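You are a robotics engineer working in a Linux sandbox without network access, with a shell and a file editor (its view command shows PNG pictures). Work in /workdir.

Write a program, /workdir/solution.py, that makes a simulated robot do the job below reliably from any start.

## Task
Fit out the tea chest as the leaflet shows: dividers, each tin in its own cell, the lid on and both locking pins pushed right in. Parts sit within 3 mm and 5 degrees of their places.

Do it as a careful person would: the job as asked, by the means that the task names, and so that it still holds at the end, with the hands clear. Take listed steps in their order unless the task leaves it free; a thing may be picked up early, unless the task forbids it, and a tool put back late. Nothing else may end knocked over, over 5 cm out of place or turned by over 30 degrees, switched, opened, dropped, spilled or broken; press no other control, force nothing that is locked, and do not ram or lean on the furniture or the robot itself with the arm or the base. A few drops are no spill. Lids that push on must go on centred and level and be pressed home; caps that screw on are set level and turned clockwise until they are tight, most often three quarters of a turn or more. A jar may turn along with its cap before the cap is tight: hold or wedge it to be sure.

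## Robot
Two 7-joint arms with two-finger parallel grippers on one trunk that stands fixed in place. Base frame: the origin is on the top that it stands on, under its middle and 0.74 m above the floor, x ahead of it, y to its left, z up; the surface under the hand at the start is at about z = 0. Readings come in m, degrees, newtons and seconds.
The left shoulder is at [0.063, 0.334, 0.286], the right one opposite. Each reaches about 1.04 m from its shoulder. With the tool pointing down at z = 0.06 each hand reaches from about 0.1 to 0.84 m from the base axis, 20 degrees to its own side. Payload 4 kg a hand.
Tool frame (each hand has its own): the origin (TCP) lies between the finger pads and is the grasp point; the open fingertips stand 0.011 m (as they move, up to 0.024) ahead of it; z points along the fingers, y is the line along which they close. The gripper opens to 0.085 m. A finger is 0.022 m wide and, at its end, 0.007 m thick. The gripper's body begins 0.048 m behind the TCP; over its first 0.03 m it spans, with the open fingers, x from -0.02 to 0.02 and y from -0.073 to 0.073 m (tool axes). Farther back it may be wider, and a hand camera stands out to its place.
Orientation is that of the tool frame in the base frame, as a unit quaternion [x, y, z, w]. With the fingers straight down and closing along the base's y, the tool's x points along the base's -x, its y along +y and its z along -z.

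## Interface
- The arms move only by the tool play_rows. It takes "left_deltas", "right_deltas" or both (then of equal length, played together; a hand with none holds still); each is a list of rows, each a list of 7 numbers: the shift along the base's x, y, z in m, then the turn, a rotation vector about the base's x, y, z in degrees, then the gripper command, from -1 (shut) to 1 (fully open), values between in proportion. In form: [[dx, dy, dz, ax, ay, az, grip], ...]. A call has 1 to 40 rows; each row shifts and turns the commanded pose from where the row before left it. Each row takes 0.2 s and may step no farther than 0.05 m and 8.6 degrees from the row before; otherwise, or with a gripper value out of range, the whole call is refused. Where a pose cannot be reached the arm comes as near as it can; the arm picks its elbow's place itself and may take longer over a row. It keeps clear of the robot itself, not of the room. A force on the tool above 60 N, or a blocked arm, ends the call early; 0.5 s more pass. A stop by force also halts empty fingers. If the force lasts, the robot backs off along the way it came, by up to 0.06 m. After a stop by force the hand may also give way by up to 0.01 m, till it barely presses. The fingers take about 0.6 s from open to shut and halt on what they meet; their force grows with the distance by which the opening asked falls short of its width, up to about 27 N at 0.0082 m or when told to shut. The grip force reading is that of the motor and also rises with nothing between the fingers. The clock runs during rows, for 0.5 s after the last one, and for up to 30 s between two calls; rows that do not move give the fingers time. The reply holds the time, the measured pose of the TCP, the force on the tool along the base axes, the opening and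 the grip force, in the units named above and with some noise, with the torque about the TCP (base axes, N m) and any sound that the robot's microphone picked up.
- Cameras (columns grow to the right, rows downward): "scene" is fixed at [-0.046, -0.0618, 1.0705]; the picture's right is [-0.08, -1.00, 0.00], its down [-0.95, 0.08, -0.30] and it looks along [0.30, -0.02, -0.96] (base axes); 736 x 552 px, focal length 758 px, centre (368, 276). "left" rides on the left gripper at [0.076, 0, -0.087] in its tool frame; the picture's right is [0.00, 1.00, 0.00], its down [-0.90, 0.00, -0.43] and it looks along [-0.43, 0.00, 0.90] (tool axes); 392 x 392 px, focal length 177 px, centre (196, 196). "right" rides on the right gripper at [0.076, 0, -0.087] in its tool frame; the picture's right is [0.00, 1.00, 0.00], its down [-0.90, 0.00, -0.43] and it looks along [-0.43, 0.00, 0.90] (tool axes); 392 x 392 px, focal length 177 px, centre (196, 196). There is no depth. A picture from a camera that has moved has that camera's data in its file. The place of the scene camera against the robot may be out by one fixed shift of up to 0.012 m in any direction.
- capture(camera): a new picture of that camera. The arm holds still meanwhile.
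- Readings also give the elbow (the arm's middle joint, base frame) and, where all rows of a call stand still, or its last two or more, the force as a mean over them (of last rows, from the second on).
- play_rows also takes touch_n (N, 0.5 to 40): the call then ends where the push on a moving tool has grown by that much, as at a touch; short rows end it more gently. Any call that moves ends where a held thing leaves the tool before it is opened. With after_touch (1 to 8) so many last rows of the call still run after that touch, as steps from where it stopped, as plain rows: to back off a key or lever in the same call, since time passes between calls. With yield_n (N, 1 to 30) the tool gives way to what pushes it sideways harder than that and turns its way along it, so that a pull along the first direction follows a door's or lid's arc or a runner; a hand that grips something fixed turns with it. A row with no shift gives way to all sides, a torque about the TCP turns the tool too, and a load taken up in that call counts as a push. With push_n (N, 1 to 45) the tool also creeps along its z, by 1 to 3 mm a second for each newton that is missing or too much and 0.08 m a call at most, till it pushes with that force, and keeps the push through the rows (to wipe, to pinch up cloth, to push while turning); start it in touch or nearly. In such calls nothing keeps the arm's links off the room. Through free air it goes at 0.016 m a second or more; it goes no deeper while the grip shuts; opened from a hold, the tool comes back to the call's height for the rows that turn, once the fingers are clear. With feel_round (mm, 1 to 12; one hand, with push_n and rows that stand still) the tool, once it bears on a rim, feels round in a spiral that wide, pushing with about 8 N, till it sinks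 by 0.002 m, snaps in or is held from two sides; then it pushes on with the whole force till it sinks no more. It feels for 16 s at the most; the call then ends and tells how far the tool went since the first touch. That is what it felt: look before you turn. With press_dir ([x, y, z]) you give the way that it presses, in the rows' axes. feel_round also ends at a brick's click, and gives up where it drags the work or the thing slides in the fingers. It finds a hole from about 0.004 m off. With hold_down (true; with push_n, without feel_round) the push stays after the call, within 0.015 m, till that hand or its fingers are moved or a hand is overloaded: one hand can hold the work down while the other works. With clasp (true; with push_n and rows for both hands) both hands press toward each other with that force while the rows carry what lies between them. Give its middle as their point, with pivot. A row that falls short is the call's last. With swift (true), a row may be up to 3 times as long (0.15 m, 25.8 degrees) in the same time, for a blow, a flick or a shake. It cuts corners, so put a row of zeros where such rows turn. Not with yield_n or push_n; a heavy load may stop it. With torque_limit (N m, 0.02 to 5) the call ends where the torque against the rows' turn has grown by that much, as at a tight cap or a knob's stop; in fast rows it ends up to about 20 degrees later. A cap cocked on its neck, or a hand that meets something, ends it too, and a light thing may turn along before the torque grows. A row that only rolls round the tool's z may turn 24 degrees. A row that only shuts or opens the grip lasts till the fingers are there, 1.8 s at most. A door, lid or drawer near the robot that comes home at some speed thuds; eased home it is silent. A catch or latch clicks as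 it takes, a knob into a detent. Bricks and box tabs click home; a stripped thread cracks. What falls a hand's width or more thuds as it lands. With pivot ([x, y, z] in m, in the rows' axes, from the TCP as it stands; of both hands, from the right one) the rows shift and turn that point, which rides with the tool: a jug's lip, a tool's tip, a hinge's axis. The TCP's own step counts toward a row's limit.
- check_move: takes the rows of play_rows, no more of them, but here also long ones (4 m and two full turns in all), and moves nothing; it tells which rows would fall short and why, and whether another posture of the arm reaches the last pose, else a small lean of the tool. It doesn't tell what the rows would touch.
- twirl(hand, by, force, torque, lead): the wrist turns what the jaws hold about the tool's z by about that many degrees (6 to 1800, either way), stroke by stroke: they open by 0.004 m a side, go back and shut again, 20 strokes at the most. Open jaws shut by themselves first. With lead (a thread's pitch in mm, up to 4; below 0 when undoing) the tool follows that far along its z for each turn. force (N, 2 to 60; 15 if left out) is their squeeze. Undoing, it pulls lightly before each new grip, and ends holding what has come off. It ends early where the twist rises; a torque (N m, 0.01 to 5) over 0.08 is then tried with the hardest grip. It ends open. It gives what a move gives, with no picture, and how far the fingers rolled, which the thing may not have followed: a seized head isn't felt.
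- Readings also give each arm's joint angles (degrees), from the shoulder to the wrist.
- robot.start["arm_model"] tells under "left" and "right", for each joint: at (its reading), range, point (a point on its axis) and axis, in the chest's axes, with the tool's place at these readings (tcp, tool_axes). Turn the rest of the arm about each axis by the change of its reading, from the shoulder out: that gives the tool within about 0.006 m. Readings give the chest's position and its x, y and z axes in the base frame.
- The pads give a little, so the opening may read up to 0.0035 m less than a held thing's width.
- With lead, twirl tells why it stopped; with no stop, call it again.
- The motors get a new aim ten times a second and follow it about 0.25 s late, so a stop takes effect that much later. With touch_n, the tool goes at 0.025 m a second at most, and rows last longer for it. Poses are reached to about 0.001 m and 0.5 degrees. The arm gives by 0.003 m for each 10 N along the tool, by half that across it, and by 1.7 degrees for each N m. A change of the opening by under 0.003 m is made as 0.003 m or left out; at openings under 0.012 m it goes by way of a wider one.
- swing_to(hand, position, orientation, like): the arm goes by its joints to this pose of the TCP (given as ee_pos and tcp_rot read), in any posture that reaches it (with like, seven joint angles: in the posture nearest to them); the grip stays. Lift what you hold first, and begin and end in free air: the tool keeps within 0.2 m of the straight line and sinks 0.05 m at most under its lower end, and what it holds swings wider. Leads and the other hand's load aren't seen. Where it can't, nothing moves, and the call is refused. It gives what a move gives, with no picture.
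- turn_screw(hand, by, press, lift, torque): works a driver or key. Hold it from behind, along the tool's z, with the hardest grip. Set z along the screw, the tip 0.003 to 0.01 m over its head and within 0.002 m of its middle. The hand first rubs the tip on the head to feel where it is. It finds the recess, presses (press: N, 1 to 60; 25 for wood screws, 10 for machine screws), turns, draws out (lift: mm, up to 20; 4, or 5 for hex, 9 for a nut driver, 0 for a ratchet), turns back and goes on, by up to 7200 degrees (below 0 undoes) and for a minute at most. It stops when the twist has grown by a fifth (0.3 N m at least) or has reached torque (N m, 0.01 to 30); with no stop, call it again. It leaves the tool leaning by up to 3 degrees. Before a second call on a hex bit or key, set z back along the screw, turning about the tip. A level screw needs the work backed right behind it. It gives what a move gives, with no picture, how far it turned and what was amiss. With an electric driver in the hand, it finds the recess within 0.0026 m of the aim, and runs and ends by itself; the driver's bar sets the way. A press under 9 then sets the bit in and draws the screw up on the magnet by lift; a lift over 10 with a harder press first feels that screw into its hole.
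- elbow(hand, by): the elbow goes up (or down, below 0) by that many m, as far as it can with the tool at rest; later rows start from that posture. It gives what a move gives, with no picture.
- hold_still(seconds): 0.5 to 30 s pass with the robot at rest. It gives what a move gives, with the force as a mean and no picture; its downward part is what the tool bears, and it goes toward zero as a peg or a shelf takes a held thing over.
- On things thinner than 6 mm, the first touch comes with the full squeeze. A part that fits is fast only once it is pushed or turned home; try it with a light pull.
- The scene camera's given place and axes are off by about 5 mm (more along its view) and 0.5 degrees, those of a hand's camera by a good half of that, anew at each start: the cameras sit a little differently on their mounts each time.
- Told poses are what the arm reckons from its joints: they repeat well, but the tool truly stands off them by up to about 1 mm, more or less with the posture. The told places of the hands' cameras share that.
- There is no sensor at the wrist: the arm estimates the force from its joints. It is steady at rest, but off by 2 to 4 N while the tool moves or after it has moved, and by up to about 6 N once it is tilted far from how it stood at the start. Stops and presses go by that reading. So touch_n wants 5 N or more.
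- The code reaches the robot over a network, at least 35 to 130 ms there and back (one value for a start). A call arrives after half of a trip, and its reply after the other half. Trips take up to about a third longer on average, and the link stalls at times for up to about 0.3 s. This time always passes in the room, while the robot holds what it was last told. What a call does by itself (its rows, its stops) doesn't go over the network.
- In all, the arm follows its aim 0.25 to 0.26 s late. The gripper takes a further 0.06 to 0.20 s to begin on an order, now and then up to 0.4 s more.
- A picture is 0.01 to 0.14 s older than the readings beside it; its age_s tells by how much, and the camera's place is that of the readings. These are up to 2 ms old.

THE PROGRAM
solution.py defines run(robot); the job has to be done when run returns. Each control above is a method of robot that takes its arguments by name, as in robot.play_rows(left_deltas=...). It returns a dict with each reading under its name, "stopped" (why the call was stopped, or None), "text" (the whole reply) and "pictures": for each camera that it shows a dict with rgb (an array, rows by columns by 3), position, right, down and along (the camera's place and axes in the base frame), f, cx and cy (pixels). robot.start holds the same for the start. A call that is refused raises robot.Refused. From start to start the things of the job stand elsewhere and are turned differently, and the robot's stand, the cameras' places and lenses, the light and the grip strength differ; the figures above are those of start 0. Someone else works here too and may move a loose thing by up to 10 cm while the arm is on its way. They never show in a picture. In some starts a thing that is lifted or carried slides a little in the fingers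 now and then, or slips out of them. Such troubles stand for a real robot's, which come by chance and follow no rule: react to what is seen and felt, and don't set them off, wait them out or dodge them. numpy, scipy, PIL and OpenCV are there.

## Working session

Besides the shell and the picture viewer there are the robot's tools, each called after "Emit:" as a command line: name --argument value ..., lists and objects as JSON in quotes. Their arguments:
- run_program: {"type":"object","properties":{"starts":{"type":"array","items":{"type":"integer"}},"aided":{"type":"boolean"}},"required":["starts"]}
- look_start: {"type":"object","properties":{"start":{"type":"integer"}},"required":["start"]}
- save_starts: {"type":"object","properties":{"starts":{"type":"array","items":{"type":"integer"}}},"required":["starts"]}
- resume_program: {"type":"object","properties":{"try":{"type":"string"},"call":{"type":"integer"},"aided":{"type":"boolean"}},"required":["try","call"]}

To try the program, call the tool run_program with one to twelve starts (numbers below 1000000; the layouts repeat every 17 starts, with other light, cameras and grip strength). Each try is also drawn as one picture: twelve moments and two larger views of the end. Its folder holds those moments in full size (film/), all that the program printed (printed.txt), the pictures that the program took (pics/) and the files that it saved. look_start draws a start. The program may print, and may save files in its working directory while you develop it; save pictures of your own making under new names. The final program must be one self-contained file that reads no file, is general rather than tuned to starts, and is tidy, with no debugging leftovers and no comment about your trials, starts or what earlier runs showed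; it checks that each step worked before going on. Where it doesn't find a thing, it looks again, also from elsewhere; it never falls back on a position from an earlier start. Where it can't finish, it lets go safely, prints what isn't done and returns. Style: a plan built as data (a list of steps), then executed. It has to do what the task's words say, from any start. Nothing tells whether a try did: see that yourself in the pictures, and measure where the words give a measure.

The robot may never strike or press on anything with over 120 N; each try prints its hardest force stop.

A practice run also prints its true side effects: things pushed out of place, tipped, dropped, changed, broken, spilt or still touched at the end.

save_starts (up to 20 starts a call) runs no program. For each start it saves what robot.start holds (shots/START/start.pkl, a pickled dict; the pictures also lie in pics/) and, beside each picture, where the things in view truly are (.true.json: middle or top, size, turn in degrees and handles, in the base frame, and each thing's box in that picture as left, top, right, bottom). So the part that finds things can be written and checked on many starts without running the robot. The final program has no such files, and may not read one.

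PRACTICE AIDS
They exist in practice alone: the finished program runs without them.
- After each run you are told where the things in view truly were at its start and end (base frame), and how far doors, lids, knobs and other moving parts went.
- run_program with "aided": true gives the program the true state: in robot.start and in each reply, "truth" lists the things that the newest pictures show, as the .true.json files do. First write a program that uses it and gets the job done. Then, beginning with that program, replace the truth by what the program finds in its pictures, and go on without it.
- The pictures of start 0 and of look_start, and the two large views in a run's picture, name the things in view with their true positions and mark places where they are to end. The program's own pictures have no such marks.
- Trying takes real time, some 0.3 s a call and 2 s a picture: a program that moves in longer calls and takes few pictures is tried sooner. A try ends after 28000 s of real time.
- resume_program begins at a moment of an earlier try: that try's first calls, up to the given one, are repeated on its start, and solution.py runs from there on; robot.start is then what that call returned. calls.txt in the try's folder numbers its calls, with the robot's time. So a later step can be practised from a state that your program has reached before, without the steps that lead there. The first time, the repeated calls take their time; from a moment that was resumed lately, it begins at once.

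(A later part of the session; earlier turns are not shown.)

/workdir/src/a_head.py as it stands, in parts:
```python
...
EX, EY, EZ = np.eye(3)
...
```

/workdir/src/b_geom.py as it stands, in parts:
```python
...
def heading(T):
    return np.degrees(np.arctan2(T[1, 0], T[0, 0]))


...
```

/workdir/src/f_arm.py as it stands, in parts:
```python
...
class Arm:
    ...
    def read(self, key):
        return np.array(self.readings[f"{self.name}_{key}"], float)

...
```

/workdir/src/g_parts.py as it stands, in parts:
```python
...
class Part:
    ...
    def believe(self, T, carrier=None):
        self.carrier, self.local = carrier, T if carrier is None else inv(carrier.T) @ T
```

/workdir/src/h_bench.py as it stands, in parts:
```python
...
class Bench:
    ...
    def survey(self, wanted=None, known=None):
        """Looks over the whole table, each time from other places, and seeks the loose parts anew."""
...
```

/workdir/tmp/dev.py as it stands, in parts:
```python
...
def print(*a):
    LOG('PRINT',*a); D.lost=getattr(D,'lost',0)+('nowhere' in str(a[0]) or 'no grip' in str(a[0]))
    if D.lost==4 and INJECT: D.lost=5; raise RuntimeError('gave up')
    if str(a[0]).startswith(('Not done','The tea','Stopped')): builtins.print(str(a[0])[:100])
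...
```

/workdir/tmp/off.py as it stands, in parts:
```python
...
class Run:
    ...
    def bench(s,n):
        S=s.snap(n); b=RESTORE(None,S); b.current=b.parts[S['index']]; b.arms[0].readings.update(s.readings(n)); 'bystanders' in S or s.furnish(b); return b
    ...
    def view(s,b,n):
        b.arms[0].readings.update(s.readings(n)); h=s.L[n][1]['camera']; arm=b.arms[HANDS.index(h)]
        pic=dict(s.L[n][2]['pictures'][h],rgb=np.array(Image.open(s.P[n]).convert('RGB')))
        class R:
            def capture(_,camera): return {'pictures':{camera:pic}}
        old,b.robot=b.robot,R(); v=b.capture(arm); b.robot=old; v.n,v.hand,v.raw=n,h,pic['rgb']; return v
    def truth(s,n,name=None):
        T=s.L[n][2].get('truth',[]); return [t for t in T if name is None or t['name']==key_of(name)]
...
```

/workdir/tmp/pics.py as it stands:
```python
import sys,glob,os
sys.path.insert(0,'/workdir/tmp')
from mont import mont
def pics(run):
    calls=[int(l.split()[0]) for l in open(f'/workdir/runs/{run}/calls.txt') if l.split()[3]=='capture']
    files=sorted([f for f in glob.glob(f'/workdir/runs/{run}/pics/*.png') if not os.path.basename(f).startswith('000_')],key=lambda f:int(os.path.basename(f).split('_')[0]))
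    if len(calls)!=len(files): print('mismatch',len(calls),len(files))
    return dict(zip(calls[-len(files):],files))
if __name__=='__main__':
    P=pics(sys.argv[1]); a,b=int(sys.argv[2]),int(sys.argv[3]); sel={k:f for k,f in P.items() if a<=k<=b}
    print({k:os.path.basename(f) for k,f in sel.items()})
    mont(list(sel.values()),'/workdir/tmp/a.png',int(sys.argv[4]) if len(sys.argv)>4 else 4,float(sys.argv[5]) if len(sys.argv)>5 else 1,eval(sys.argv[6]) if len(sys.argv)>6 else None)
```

```bash
cd /workdir/tmp; cat > w2.py <<'E'
# redo surveys offline with the real survey(): w2.py first|later RUN..
from off import *
import re
for run in sys.argv[2:]:
    R=Run(run); txt=open(R.dir+'/dev.txt').read(); k0=0
    for n in map(int,re.findall(r'\[(\d+) [^\n]*\]   flat',txt)):
        first=n<=R.snaps[0]; t0=time.time()
        if first!=(sys.argv[1]=='first'): continue
        k0+=1
        if k0>int(os.environ.get('N',3)): break
        b=R.bench(n); caps=[c for c in R.caps if c<=n]
        if first and 'bystander' not in txt:
            k=[int(x) for x in re.findall(r'\[(\d+) [^\n]*\] calibrate',txt)]; caps=[c for c in caps if c>k[0]][:5]+[c for c in caps if c>k[1]][:5]
        else: caps=caps[-10:]
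        if first:
            b.fixtures=[]
            for p in b.parts: p.believe(None)
        else: b.lifted|={b.current.colour}
        V=iter([R.view(b,c) for c in caps]); b.look=lambda *a: next(V,None); b.park=lambda a:None
        b.survey(None if first else b.current); o=[]
        for p in b.parts:
            if p.carrier is not None: continue
            T=[t for c in caps for t in R.truth(c,p.name)]
            if not p.boxes: o.append(p.name+' None'); continue
            if not T: o.append(p.name+' no truth'); continue
            c=p.T[:3,3]+(p.name=='lid')*.035*EZ; t=min(T,key=lambda t:np.linalg.norm(c-t['centre'])); d=(c-t['centre'])*1000
            if np.linalg.norm(d)>6 or first and 'pin' in p.name and abs((heading(p.T)-t['yaw']+180)%360-180)>15: o.append(f'{p.name} {np.round(d)} y{heading(p.T)-t["yaw"]:.0f}')
        print(run[2:3]+run[9:],n,'%.0fs'%(time.time()-t0),len(b.mats)//3,o,flush=True)
E
cd ../runs; A=$(ls -d 018_* 014_*); B=$(ls -d 015_* 017_*); cd ../tmp; (python3 w2.py first $A > o1.txt &  python3 w2.py first $B > o2.txt; wait); cat o1.txt o2.txt
```

```text
41 68 24s 2 ['pink tin [-0.  0.  2.] y180']
412 65 22s 2 ['black tin None', 'pink tin [-0. -0. -0.] y180']
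414 67 18s 2 ['pink tin [-1.  1. -1.] y180']
42 66 18s 2 ['pink tin [-1. -0. -1.] y180']
44 66 23s 2 ['pink tin [-1. -0. -0.] y181']
47 66 24s 2 ['pink tin [-0.  2.  0.] y180']
48 69 29s 2 ['purple tin [-5. -4. -2.] y185', 'pink tin [-1. -1.  1.] y-180']
49 74 28s 2 ['pink tin [-1. -0. -1.] y180']
839 67 28s 2 ['pink tin [ 0.  1. -1.] y180']
842 70 23s 2 ['purple tin [-11.  -9.  20.] y92', 'pink tin [-0. -0.  1.] y-180']
844 67 24s 2 ['pink tin [-0. -0. -1.] y180']
845 66 21s 2 ['pink tin [-0.  1. -0.] y181']
849 68 20s 2 ['pink tin [-0.  1. -1.] y180']
850 67 21s 2 ['pink tin [ 1.  1. -1.] y180']
851 67 22s 2 ['pink tin [-0.  0. -1.] y179']
854 68 25s 2 ['pink tin [-0.  1. -1.] y179']
50 70 23s 2 ['pink tin [-0.  1. -1.] y180']
510 67 24s 2 ['pink tin [-0.  0.  0.] y180']
513 68 21s 2 ['pink tin [-0. -1. -1.] y180']
514 67 19s 2 ['pink tin [-1.  1. -1.] y180']
53 67 19s 2 ['pink tin [ 0. -0. -0.] y180']
55 67 22s 2 ['pink tin [ 1.  0. -1.] y181']
57 66 22s 2 ['pink tin [-0.  2.  0.] y180']
59 74 33s 2 ['pink tin [-1. -0. -0.] y180']
720 67 35s 2 ['pink tin [-1. -0. -1.] y180', 'left pin [ 0.  5. -4.] y-0']
722 67 23s 2 ['pink tin [ 1.  0. -0.] y181']
723 65 28s 2 ['pink tin [-1. -0. -1.] y180']
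725 69 33s 2 ['purple tin [-11.  -4.   6.] y181']
727 69 23s 2 ['pink tin [ 1. -1. -1.] y180']
728 66 18s 2 ['pink tin [-1.  1. -1.] y180']
732 69 22s 2 ['pink tin [-1.  2. -1.] y180', 'left pin [-0.  4. -4.] y1']
733 66 26s 2 ['pink tin [-0.  1. -1.] y180']
```

```bash
cd /workdir && ls src tmp runs | head -150 && wc -l src/*.py && cat tmp/mk.sh
```

```text
runs:
002_start0
003_start0
004_start0
005_start1
005_start10
005_start13
005_start16
005_start2
005_start4
005_start6
005_start8
006_start0
007_start0
008_start0
009_start0
010_start0
010_start11
010_start5
011_start11
011_start5
012_start11
013_start1
013_start13
013_start15
013_start2
013_start3
013_start4
013_start6
013_start8
014_start1
014_start12
014_start14
014_start2
014_start4
014_start7
014_start8
014_start9
015_start0
015_start10
015_start13
015_start14
015_start3
015_start5
015_start7
015_start9
016_start3
017_start20
017_start22
017_start23
017_start25
017_start27
017_start28
017_start32
017_start33
018_start39
018_start42
018_start44
018_start45
018_start49
018_start50
018_start51
018_start54

src:
a_head.py
b_geom.py
c_hand.py
d1_shapes.py
d2_vision.py
e_kin.py
f_arm.py
g_parts.py
h_bench.py
i_choose.py
j_fit.py

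tmp:
a.png
b.png
c.png
c1.py
c2.py
cal.pkl
cals.pkl
col.py
dev.py
e1.py
e2.py
e3.py
e4.py
e5.py
ed.py
ev.py
exp1.py
fit0.py
fit1.py
fit2.py
fit3.py
geo.py
leaf.py
log.sh
m0.png
m12.png
m16.png
m4.png
m8.png
mk.sh
mksnap.py
mont.py
o1.txt
o2.txt
o25.txt
o70.txt
o_004_start0.png
o_005_start1.png
o_005_start10.png
o_005_start13.png
o_005_start16.png
o_005_start2.png
o_005_start4.png
o_005_start6.png
o_005_start8.png
off.py
p1.py
p2.py
p3.py
p4.py
pics.py
q1.py
q2.py
q3.py
q4.py
q5.py
q6.py
rec.py
s1.py
s2.py
sheet.py
snap.pkl
span.sh
t1.py
t10.py
t11.py
t12.py
t2.py
t3.py
t4.py
t5.py
t6.py
    27 src/a_head.py
   149 src/b_geom.py
    57 src/c_hand.py
   158 src/d1_shapes.py
   389 src/d2_vision.py
    83 src/e_kin.py
   223 src/f_arm.py
   148 src/g_parts.py
   456 src/h_bench.py
   349 src/i_choose.py
   386 src/j_fit.py
  2425 total
#!/bin/bash
# mk.sh final | mk.sh dev [snapshot count]
cd /workdir
if [ "$1" = final ]; then cat src/*.py > solution.py
else cat src/*.py tmp/dev.py > solution.py; if [ -n "$2" ]; then echo "RESUME='/workdir/$2'; COUNT=${3:-99}" >> solution.py; else echo "RESUME=None" >> solution.py; fi; fi
python3 -c "exec(compile(open('solution.py').read(),'solution.py','exec'))" && wc -l solution.py
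```

```bash
cd /workdir && cat src/a_head.py src/b_geom.py src/c_hand.py src/d1_shapes.py
```

```text
"""Fits out the tea chest: four dividers, nine tins, the lid and two locking pins.

All places come from the hand cameras. One arm works while the other is parked overhead.
Lengths are in metres and angles in degrees unless a name or comment says otherwise.
"""
from collections import namedtuple
from contextlib import suppress
from copy import copy
from functools import lru_cache
from itertools import islice, product
from typing import Callable, NamedTuple

import cv2
import numpy as np
from scipy.linalg import block_diag
from scipy.sparse import csr_matrix
from scipy.sparse.csgraph import dijkstra
from scipy.spatial.transform import Rotation

MM = 0.001
EX, EY, EZ = np.eye(3)
CORNERS = np.array(list(product((-1, 1), repeat=3)))
HANDS = ("left", "right")


class Setback(Exception):
    """An attempt went wrong in a way that a fresh look and another attempt may mend."""


# ---------------------------------------------------------------- geometry

def unit(v):
    v = np.asarray(v, float)
    return v / (np.linalg.norm(v, axis=-1, keepdims=True) + 1e-12)


def turn(axis, degrees):
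    return Rotation.from_rotvec(unit(axis) * np.radians(degrees)).as_matrix()


def aimed(z):
    """A rotation that turns the z axis into this direction."""
    return Rotation.align_vectors([unit(z)], [EZ])[0].as_matrix()


def pose(p=(0, 0, 0), R=np.eye(3)):
    p, R = np.asarray(p, float), np.asarray(R, float)
    T = np.zeros(np.broadcast_shapes(p.shape[:-1], R.shape[:-2]) + (4, 4))
    T[..., :3, :3], T[..., :3, 3], T[..., 3, 3] = R, p, 1
    return T


def inv(T):
    Rt = np.swapaxes(T[..., :3, :3], -1, -2)
    return pose(-(Rt @ T[..., :3, 3:])[..., 0], Rt)


def apply(T, points):
    """Points moved by one pose, or by each pose of a stack."""
    shift = T[..., None, :3, 3] if np.ndim(points) > 1 else T[..., :3, 3]
    return np.asarray(points, float) @ np.swapaxes(T[..., :3, :3], -1, -2) + shift


def twist(x):
    """The pose made of a shift x[:3] and a rotation vector x[3:] in radians."""
    x = np.array(x, float)
    return pose(x[..., :3], Rotation.from_rotvec(x[..., 3:]).as_matrix())


def untwist(T):
    return np.concatenate([T[..., :3, 3], Rotation.from_matrix(T[..., :3, :3]).as_rotvec()], -1)


def apart(A, B):
    """The distance and the angle between two poses."""
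    x = untwist(inv(A) @ B)
    return np.linalg.norm(x[..., :3], axis=-1), np.degrees(np.linalg.norm(x[..., 3:], axis=-1))


def raised(T, height):
    return pose(np.multiply.outer(height, EZ)) @ T


def tilt(T):
    """How far the fingers at a tool pose point away from straight down."""
    return np.degrees(np.arccos(np.clip(-T[..., 2, 2], -1, 1)))


def nearest(poses, T):
    """Of some poses, the one that is turned most like T."""
    return poses[apart(T, poses)[1].argmin()]


def heading(T):
    return np.degrees(np.arctan2(T[1, 0], T[0, 0]))


def levelled(T, z):
    return pose([T[0, 3], T[1, 3], z], turn(EZ, heading(T)))


def downward(yaw):
    """The tool's rotation with the fingers straight down."""
    return turn(EZ, yaw) @ np.diag([-1.0, 1.0, -1.0])


Box = namedtuple("Box", "T half radius", defaults=(0.0,))


def block(lo, hi, scale=MM):
    lo, hi = np.multiply(lo, scale), np.multiply(hi, scale)
    return Box(pose((lo + hi) / 2), np.abs(hi - lo) / 2)


def capsule(a, b, radius):
    axis = np.subtract(b, a)
    return Box(pose(np.add(a, b) / 2, aimed(axis)), EZ * np.linalg.norm(axis) / 2, radius)


def moved(T, boxes):
    return [Box(T @ box.T, box.half, box.radius) for box in boxes]


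def distance(box, points):
    d = np.abs((points - box.T[:3, 3]) @ box.T[:3, :3]) - box.half
    outside = np.maximum(d, 0)
    return np.sqrt(np.einsum("...i,...i", outside, outside)) + np.minimum(d.max(-1), 0) - box.radius


def least_distance(boxes, points):
    least = np.full(len(points), np.inf)
    for box in boxes:
        np.minimum(least, distance(box, points), out=least)
    return least


def clearance(centres, radii, boxes, enough=0.04):
    """For each set of balls in centres[..., n, 3], the least room that the boxes leave it."""
    least = np.full(centres.shape[:-2], enough)
    flat = centres.reshape(-1, *centres.shape[-2:])
    lo, hi = flat.min(0), flat.max(0)
    reach = np.linalg.norm(hi - lo, axis=1) / 2 + radii + enough
    for box in boxes:
        near = distance(box, (lo + hi) / 2) < reach
        if near.any():
            least = np.minimum(least, (distance(box, centres[..., near, :]) - radii[near]).min(-1))
    return least


def hidden(points, eye, boxes, shrink=0.2 * MM):
    """Which points have a box between them and the eye."""
    result = np.zeros(points.shape[:-1], bool)
    for box in boxes:
        start = (points - box.T[:3, 3]) @ box.T[:3, :3]
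        ray = (eye - points) @ box.T[:3, :3] + 1e-12
        half = box.half + box.radius - shrink
        a, b = (-half - start) / ray, (half - start) / ray
        enter, leave = np.minimum(a, b).max(-1), np.maximum(a, b).min(-1)
        result |= (leave > np.maximum(enter, 0)) & (enter < 1)
    return result


def lowest(T, balls):
    """The height of the lowest point of a body made of balls, at one pose or at each of a stack."""
    return (T[..., 2, :3] @ balls[:, :3].T - balls[:, 3]).min(-1) + T[..., 2, 3]


def skin(boxes, step):
    """Balls of no radius over the surfaces of the boxes."""
    balls = [np.zeros((0, 4))]
    for box in boxes:
        half = box.half + box.radius
        grid = np.array(list(product(*[np.linspace(-h, h, 2 + int(2 * h / step)) for h in half])))
        grid = apply(box.T, grid[np.isclose(np.abs(grid), half).any(1)])
        balls.append(np.c_[grid, np.zeros(len(grid))])
    return np.vstack(balls)


# ---------------------------------------------------------------- the robot's body

FULL_GAP = 85 * MM
PALM = [block((-20, -75, -105), (20, 75, -28)), block((40, -45, -175), (103, 45, -80)),
        capsule((0, 0, -0.12), (0, 0, -0.31), 0.046)]
MAST = [capsule((0, 0, 0), (0, 0, 0.06), 0.048), block((-110, -28, 75), (78, 28, 118)),
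        capsule((0, 0, 0.1), (-0.15, -0.02, 0.71), 0.025), capsule((-0.12, -0.06, 0.82), (-0.12, 0.04, 0.82), 0.08)]


def fingertip(gap):
    """How far the fingertips stand ahead of the TCP at this opening."""
    link = 56.5 * MM
    return 11 * MM + 0.913 * (np.sqrt(link ** 2 - (gap / 2 - 5 * MM) ** 2) - np.sqrt(link ** 2 - (37.5 * MM) ** 2))


def finger_boxes(gap):
    """Pads and finger backs in the tool frame."""
    y, z = gap / 2 / MM, fingertip(gap) / MM
    return [box for s in (1, -1) for box in (block((-11, s * y, z - 37.5), (11, s * (y + 7), z)),
                                             block((-7.5, s * (y + 7), z - 40), (7.5, s * (y + 14), z - 6)))]


@lru_cache(maxsize=None)
def linkage_balls(gap_mm):
    """Balls (x, y, z, radius) that fill the hand behind its fingers, in the tool frame."""
    y, z, shut = gap_mm / 2, fingertip(gap_mm * MM) / MM, 1 - gap_mm / 85
    knuckle, joint = np.array([y + 7.5, z - 44]), np.array([y + 26, z - 50])
    crank = np.array([62 + 12 * shut - 17 * shut ** 2, -92 + 24 * shut])
    links = [(knuckle, joint, 4, (-7, 7), 7.5), (joint, crank, 6, (-7, 7), 8),
             (knuckle, (12.7, -83), 7, (-13, 0, 13), 7), ((0, -68), (20, -70), 3, (-5, 5), 17),
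             ((0, -95), (25, -95), 2, (-8, 8), 28), ((0, -158), (30, -158), 3, (40, 62), 19)]
    balls = [(x, s * p[0], p[1], r) for a, b, n, xs, r in links
             for p in np.linspace(a, b, n) for x in xs for s in (1, -1)]
    balls += [(0, 0, back, 43) for back in range(-125, -311, -23)]
    balls += [(79, 0, -102, 31), (50, 0, -118, 14)]
    return np.array(balls) * MM


@lru_cache(maxsize=None)
def _hand_balls(gap_mm):
    return np.vstack([skin(finger_boxes(gap_mm * MM), 5.6 * MM), linkage_balls(gap_mm)])


def hand_balls(gap):
    return _hand_balls(int(round(gap / MM)))


def room_for(poses, balls, boxes, enough=0.04):
    """The clearance of a body made of balls at each of the poses."""
    poses = np.asarray(poses)
    if poses.ndim == 2:
        return float(room_for(poses[None], balls, boxes, enough)[0])
    parts = [clearance(apply(poses[i:i + 64], balls[:, :3]), balls[:, 3], boxes, enough)
             for i in range(0, len(poses), 64)]
    return np.concatenate(parts) if parts else np.zeros(0)


# ---------------------------------------------------------------- what the parts look like

Colour = namedtuple("Colour", "hue spread saturation value")
COLOURS = {
    "red": Colour(2, 12, (0.3, 2), (0.25, 9)), "orange": Colour(21, 8, (0.58, 2), (0.4, 9)),
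    "yellow": Colour(48, 8, (0.58, 2), (0.3, 9)), "green": Colour(113, 19, (0.24, 2), (0.15, 9)),
    "blue": Colour(221, 16, (0.33, 2), (0.25, 9)), "purple": Colour(270, 22, (0.2, 2), (0.15, 9)),
    "pink": Colour(338, 14, (0.18, 0.52), (0.25, 9)), "black": Colour(0, 999, (-1, 0.4), (-1, 0.42)),
    "white": Colour(0, 999, (-1, 0.16), (0.42, 9)), "walnut": Colour(21, 12, (0.22, 2), (-1, 0.85)),
    "maple": Colour(39, 10, (0.17, 0.68), (0.3, 9)), "ivory": Colour(43, 18, (0.07, 0.34), (0.1, 9)),
    "brass": Colour(46, 9, (0.5, 2), (0.25, 9)), "mat": Colour(138, 26, (0.12, 2), (0.15, 9)),
}

Edges = namedtuple("Edges", "points tangents faces smooth lengths")
Shape = namedtuple("Shape", "edges solids hull core middle symmetries rests girth")
ALONG_X = pose(R=np.array([EY, EZ, EX]).T)
ALONG_Y = pose(R=np.array([EX, EZ, -EY]).T)


def rectangle(x, y, rounding=0.0):
    angles = np.radians([0, 30, 60, 90] if rounding else [0])
    corner = np.c_[np.cos(angles), np.sin(angles)] * rounding + (x - rounding, y - rounding)
    return np.vstack([corner, corner[::-1] * (-1, 1), -corner, corner[::-1] * (1, -1)])


def circle(radius):
    angles = np.radians(np.arange(0, 360, 20))
    return radius * np.c_[np.cos(angles), np.sin(angles)]


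def mirrored(half):
    return np.vstack([half, np.array(half[::-1]) * (-1, 1)])


def prism(outline, lo, hi, step, frame=np.eye(4), rims=(-1, 1), hollow=False):
    """Rows of samples along the edges of a prism, given in mm with an anticlockwise outline.

    A row holds the point, the tangent, the normals of the two faces that meet there, whether
    they meet smoothly (so that only a silhouette shows) and the length that the sample stands for.
    """
    corners = np.c_[outline, np.zeros(len(outline))]
    ends = np.roll(corners, -1, 0)
    sides = np.cross(unit(ends - corners), EZ) * (-1 if hollow else 1)
    lines = []
    for a, b, side, before in zip(corners, ends, sides, np.roll(sides, 1, 0)):
        lines.append((a + lo * EZ, a + hi * EZ, side, before, side @ before > 0.8))
        for rim in rims:
            z = (hi if rim > 0 else lo) * EZ
            lines.append((a + z, b + z, side, EZ if hollow else rim * EZ, False))
    rows, R = [], frame[:3, :3]
    for a, b, one, other, smooth in lines:
        length = np.linalg.norm(b - a)
        count = max(1, round(length / step))
        for t in (np.arange(count) + 0.5) / count:
            rows.append([*apply(frame, (a + t * (b - a)) * MM), *R @ unit(b - a), *R @ one, *R @ other,
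                         smooth, length / count * MM])
    return np.array(rows)


def make_shape(prisms, solids, symmetries, rests, girth, core=None):
    """Rests are the ways the shape may lie on the plane z = 0; girth is about half its width.

    The core is a region that nothing else can take up, even if the pose is a little off.
    """
    rows = np.vstack(prisms)
    rows = rows[np.random.default_rng(0).permutation(len(rows))]
    edges = Edges(rows[:, :3], rows[:, 3:6], rows[:, 6:12].reshape(-1, 2, 3), rows[:, 12] > 0, rows[:, 13])
    lying = [pose(-EZ * (edges.points @ R[2]).min(), R) for R in rests]
    core = skin([Box(solids[0].T, np.maximum(solids[0].half - 4.5 * MM, MM / 10))] if core is None else core, 3 * MM)
    return Shape(edges, solids, skin(solids, 12 * MM), core[:, :3], edges.points.mean(0), pose(R=symmetries),
                 np.array(lying), girth * MM)


def patch(half_length, lines, normal):
    """Points with their normal, on lines along x that pass through the given (y, z)."""
    return np.array([[x * MM, y * MM, z * MM, *normal] for y, z in lines
                     for x in np.linspace(-half_length, half_length, 12)])


LEVEL, HALF_TURN = np.eye(3), turn(EZ, 180)
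CHEST_RIM, CHEST_FLOOR, LID_SEAT, LID_HEIGHT, KNOB_TOP = 56.5, 10, 40, 41.5, 69
LID_HALF = np.array([78.5, 93.5])
HOLE_HEIGHT = 8.6
TIN_HALF = np.array([23.5, 18.5, 31.5])
PIN_HEAD, PIN_SHANK, PIN_RADIUS, PIN_OVER_CRADLE = 15, 12, 6, 2.9
MAT_HEIGHT = 9


def make_chest():
    quarter = np.array([(65, 24.5), (68, 24.5), (68, 30.5), (65, 30.5), (65, 80),
                        (25.5, 80), (25.5, 83), (19.5, 83), (19.5, 80)])
    half = mirrored(quarter)
    walls = [block((sx * x0, sy * y0, 0), (sx * x, sy * y, z))
             for x, y, z in ((72, 87, CHEST_RIM), (78.5, 93.5, 38))
             for sx, sy, x0, y0 in ((1, 1, 68, -y), (-1, 1, 68, -y), (1, 1, -x, 83), (1, -1, -x, 83))]
    prisms = [prism(rectangle(78.5, 93.5), 0, 38, 8), prism(rectangle(72, 87), 38, CHEST_RIM, 6, rims=[1]),
              prism(np.vstack([half, -half]), CHEST_RIM - 6, CHEST_RIM, 7, rims=[1], hollow=True)]
    return make_shape(prisms, walls + [block((-72, -87, 0), (72, 87, CHEST_FLOOR))], [LEVEL, HALF_TURN], [LEVEL], 60)


def make_divider(half_length, slot, slots_up):
    foot = [(half_length - 1.5, -20), (half_length, -13), (half_length, 20)]
    if slots_up:
        half = foot + [(slot + 5.6, 20), (slot + 3, 15), (slot + 3, 0), (slot - 3, 0), (slot - 3, 20)]
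    else:
        half = [(slot - 4.5, -20), (slot - 2.7, -15), (slot - 2.7, 0), (slot + 2.7, 0), (slot + 2.7, -15),
                (slot + 4.5, -20)] + foot
    return make_shape([prism(mirrored(half), -2.3, 2.3, 6, ALONG_Y)],
                      [block((-half_length, -2.3, -20), (half_length, 2.3, 20))], [LEVEL, HALF_TURN],
                      [LEVEL, turn(EX, 90), turn(EX, 45), turn(EX, -45), turn(EY, 20), turn(EY, -20)], 12,
                      [block((-12, -0.1, -15), (12, 0.1, 15))])


CHEST = make_chest()
LONG_DIVIDER = make_divider(82, 27.5, True)
SHORT_DIVIDER = make_divider(67, 22.5, False)
LONG_SLOTS, SHORT_SLOTS = (np.array([(x, 0, up * z) for x in (slot, -slot) for z in range(4, 17, 3)]) * MM
                           for slot, up in ((27.5, 1), (22.5, -1)))
TIN = make_shape([prism(rectangle(23, 18.2, 5.3), -29.8, 31.2, 5)], [block(-TIN_HALF, TIN_HALF)],
                 [LEVEL, HALF_TURN], [LEVEL] + [turn(axis, a) for axis in (EX, EY) for a in (90, 22, -22, 48, -48)], 15)
TIN_PRINTED = np.vstack([patch(13, [(y, 31) for y in (-2, 0, 2)], EZ)]
                        + [patch(14, [(18.2 * s, z) for z in (-26, -24, -18, -16)], s * EY) for s in (1, -1)])
TIN_PLAIN = np.vstack([patch(13, [(y, -30) for y in (-2, 0, 2)], -EZ), patch(13, [(-11, 31), (11, 31)], EZ)]
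                      + [patch(14, [(18.2 * s, z) for z in (26, 24, 18, 16)], s * EY) for s in (1, -1)])
LID = make_shape([prism(rectangle(*LID_HALF), 0, LID_HEIGHT, 7), prism(circle(13), 56, 65, 5, rims=[])],
                 [block((*-LID_HALF, 0), (*LID_HALF, LID_HEIGHT)), block((-12, -12, LID_HEIGHT), (12, 12, KNOB_TOP))],
                 [LEVEL, HALF_TURN], [LEVEL], 60, [block((-72, -87, LID_HEIGHT - 3), (72, 87, LID_HEIGHT - 2))])
SHUT_CHEST = make_shape([prism(rectangle(*LID_HALF), 0, LID_SEAT + LID_HEIGHT, 7)],
                        [block((*-LID_HALF, 0), (*LID_HALF, LID_SEAT + LID_HEIGHT))], [LEVEL, HALF_TURN], [LEVEL], 60)
PIN = make_shape([prism(circle(PIN_RADIUS), 0, PIN_HEAD, 2.5, ALONG_X),
                  prism(circle(3), 2.5 - PIN_SHANK, 0, 2.5, ALONG_X, rims=[]),
                  prism(circle(1), -PIN_SHANK, 0.5 - PIN_SHANK, 2.5, ALONG_X, rims=[-1])],
                 [block((0, -4.5, -4.5), (PIN_HEAD, 4.5, 4.5)), block((-PIN_SHANK, -0.5, -0.5), (0, 0.5, 0.5))],
                 [turn(EX, roll) for roll in range(-30, 31, 5)], [LEVEL, turn(EY, 90)], 5)


def make_board(half, rounding, height, holes=(), handle=()):
    """A board with round corners that lies on the table. A hole is (x, y, radius)."""
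    prisms = [prism(rectangle(*half, rounding), 0, height, 8)]
    prisms += [prism(circle(radius) + (x, y), height - 2, height, 8, rims=[1], hollow=True) for x, y, radius in holes]
    cuts = rounding * np.array([(0, 0.55), (0.55, 0), (0.2, 0.2)])
    solids = [block((*(cut - half), -30), (*(half - cut), height)) for cut in cuts] + list(handle)
    return make_shape(prisms, solids, [LEVEL], [LEVEL], 100, [])


def make_leaflet():
    """A board that leans back over a thin foot. It is told by its brown picture of the chest from above."""
    face = pose(R=turn(EZ, -90) @ turn(EX, 60))
    solids = moved(face, [block((-210, 0, -4), (210, 304, 0))]) + [block((0, -210, -30), (193, 210, 3))]
    return make_shape([prism(rectangle(40.5, 34.5) + (100.5, 50), 0, 0.1, 4, face)], solids, [LEVEL], [LEVEL], 100, [])


MAT = make_board((125, 135), 15, MAT_HEIGHT)
CRUET_STAND = make_board((75, 112), 35, 18, [*product((47, -47), (35.5, -35.5), [17]), (0, 89, 14.5), (0, -89, 14.5)],
                         [block((-7, -7, 0), (7, 7, 86))])
LEAFLET = make_leaflet()
```

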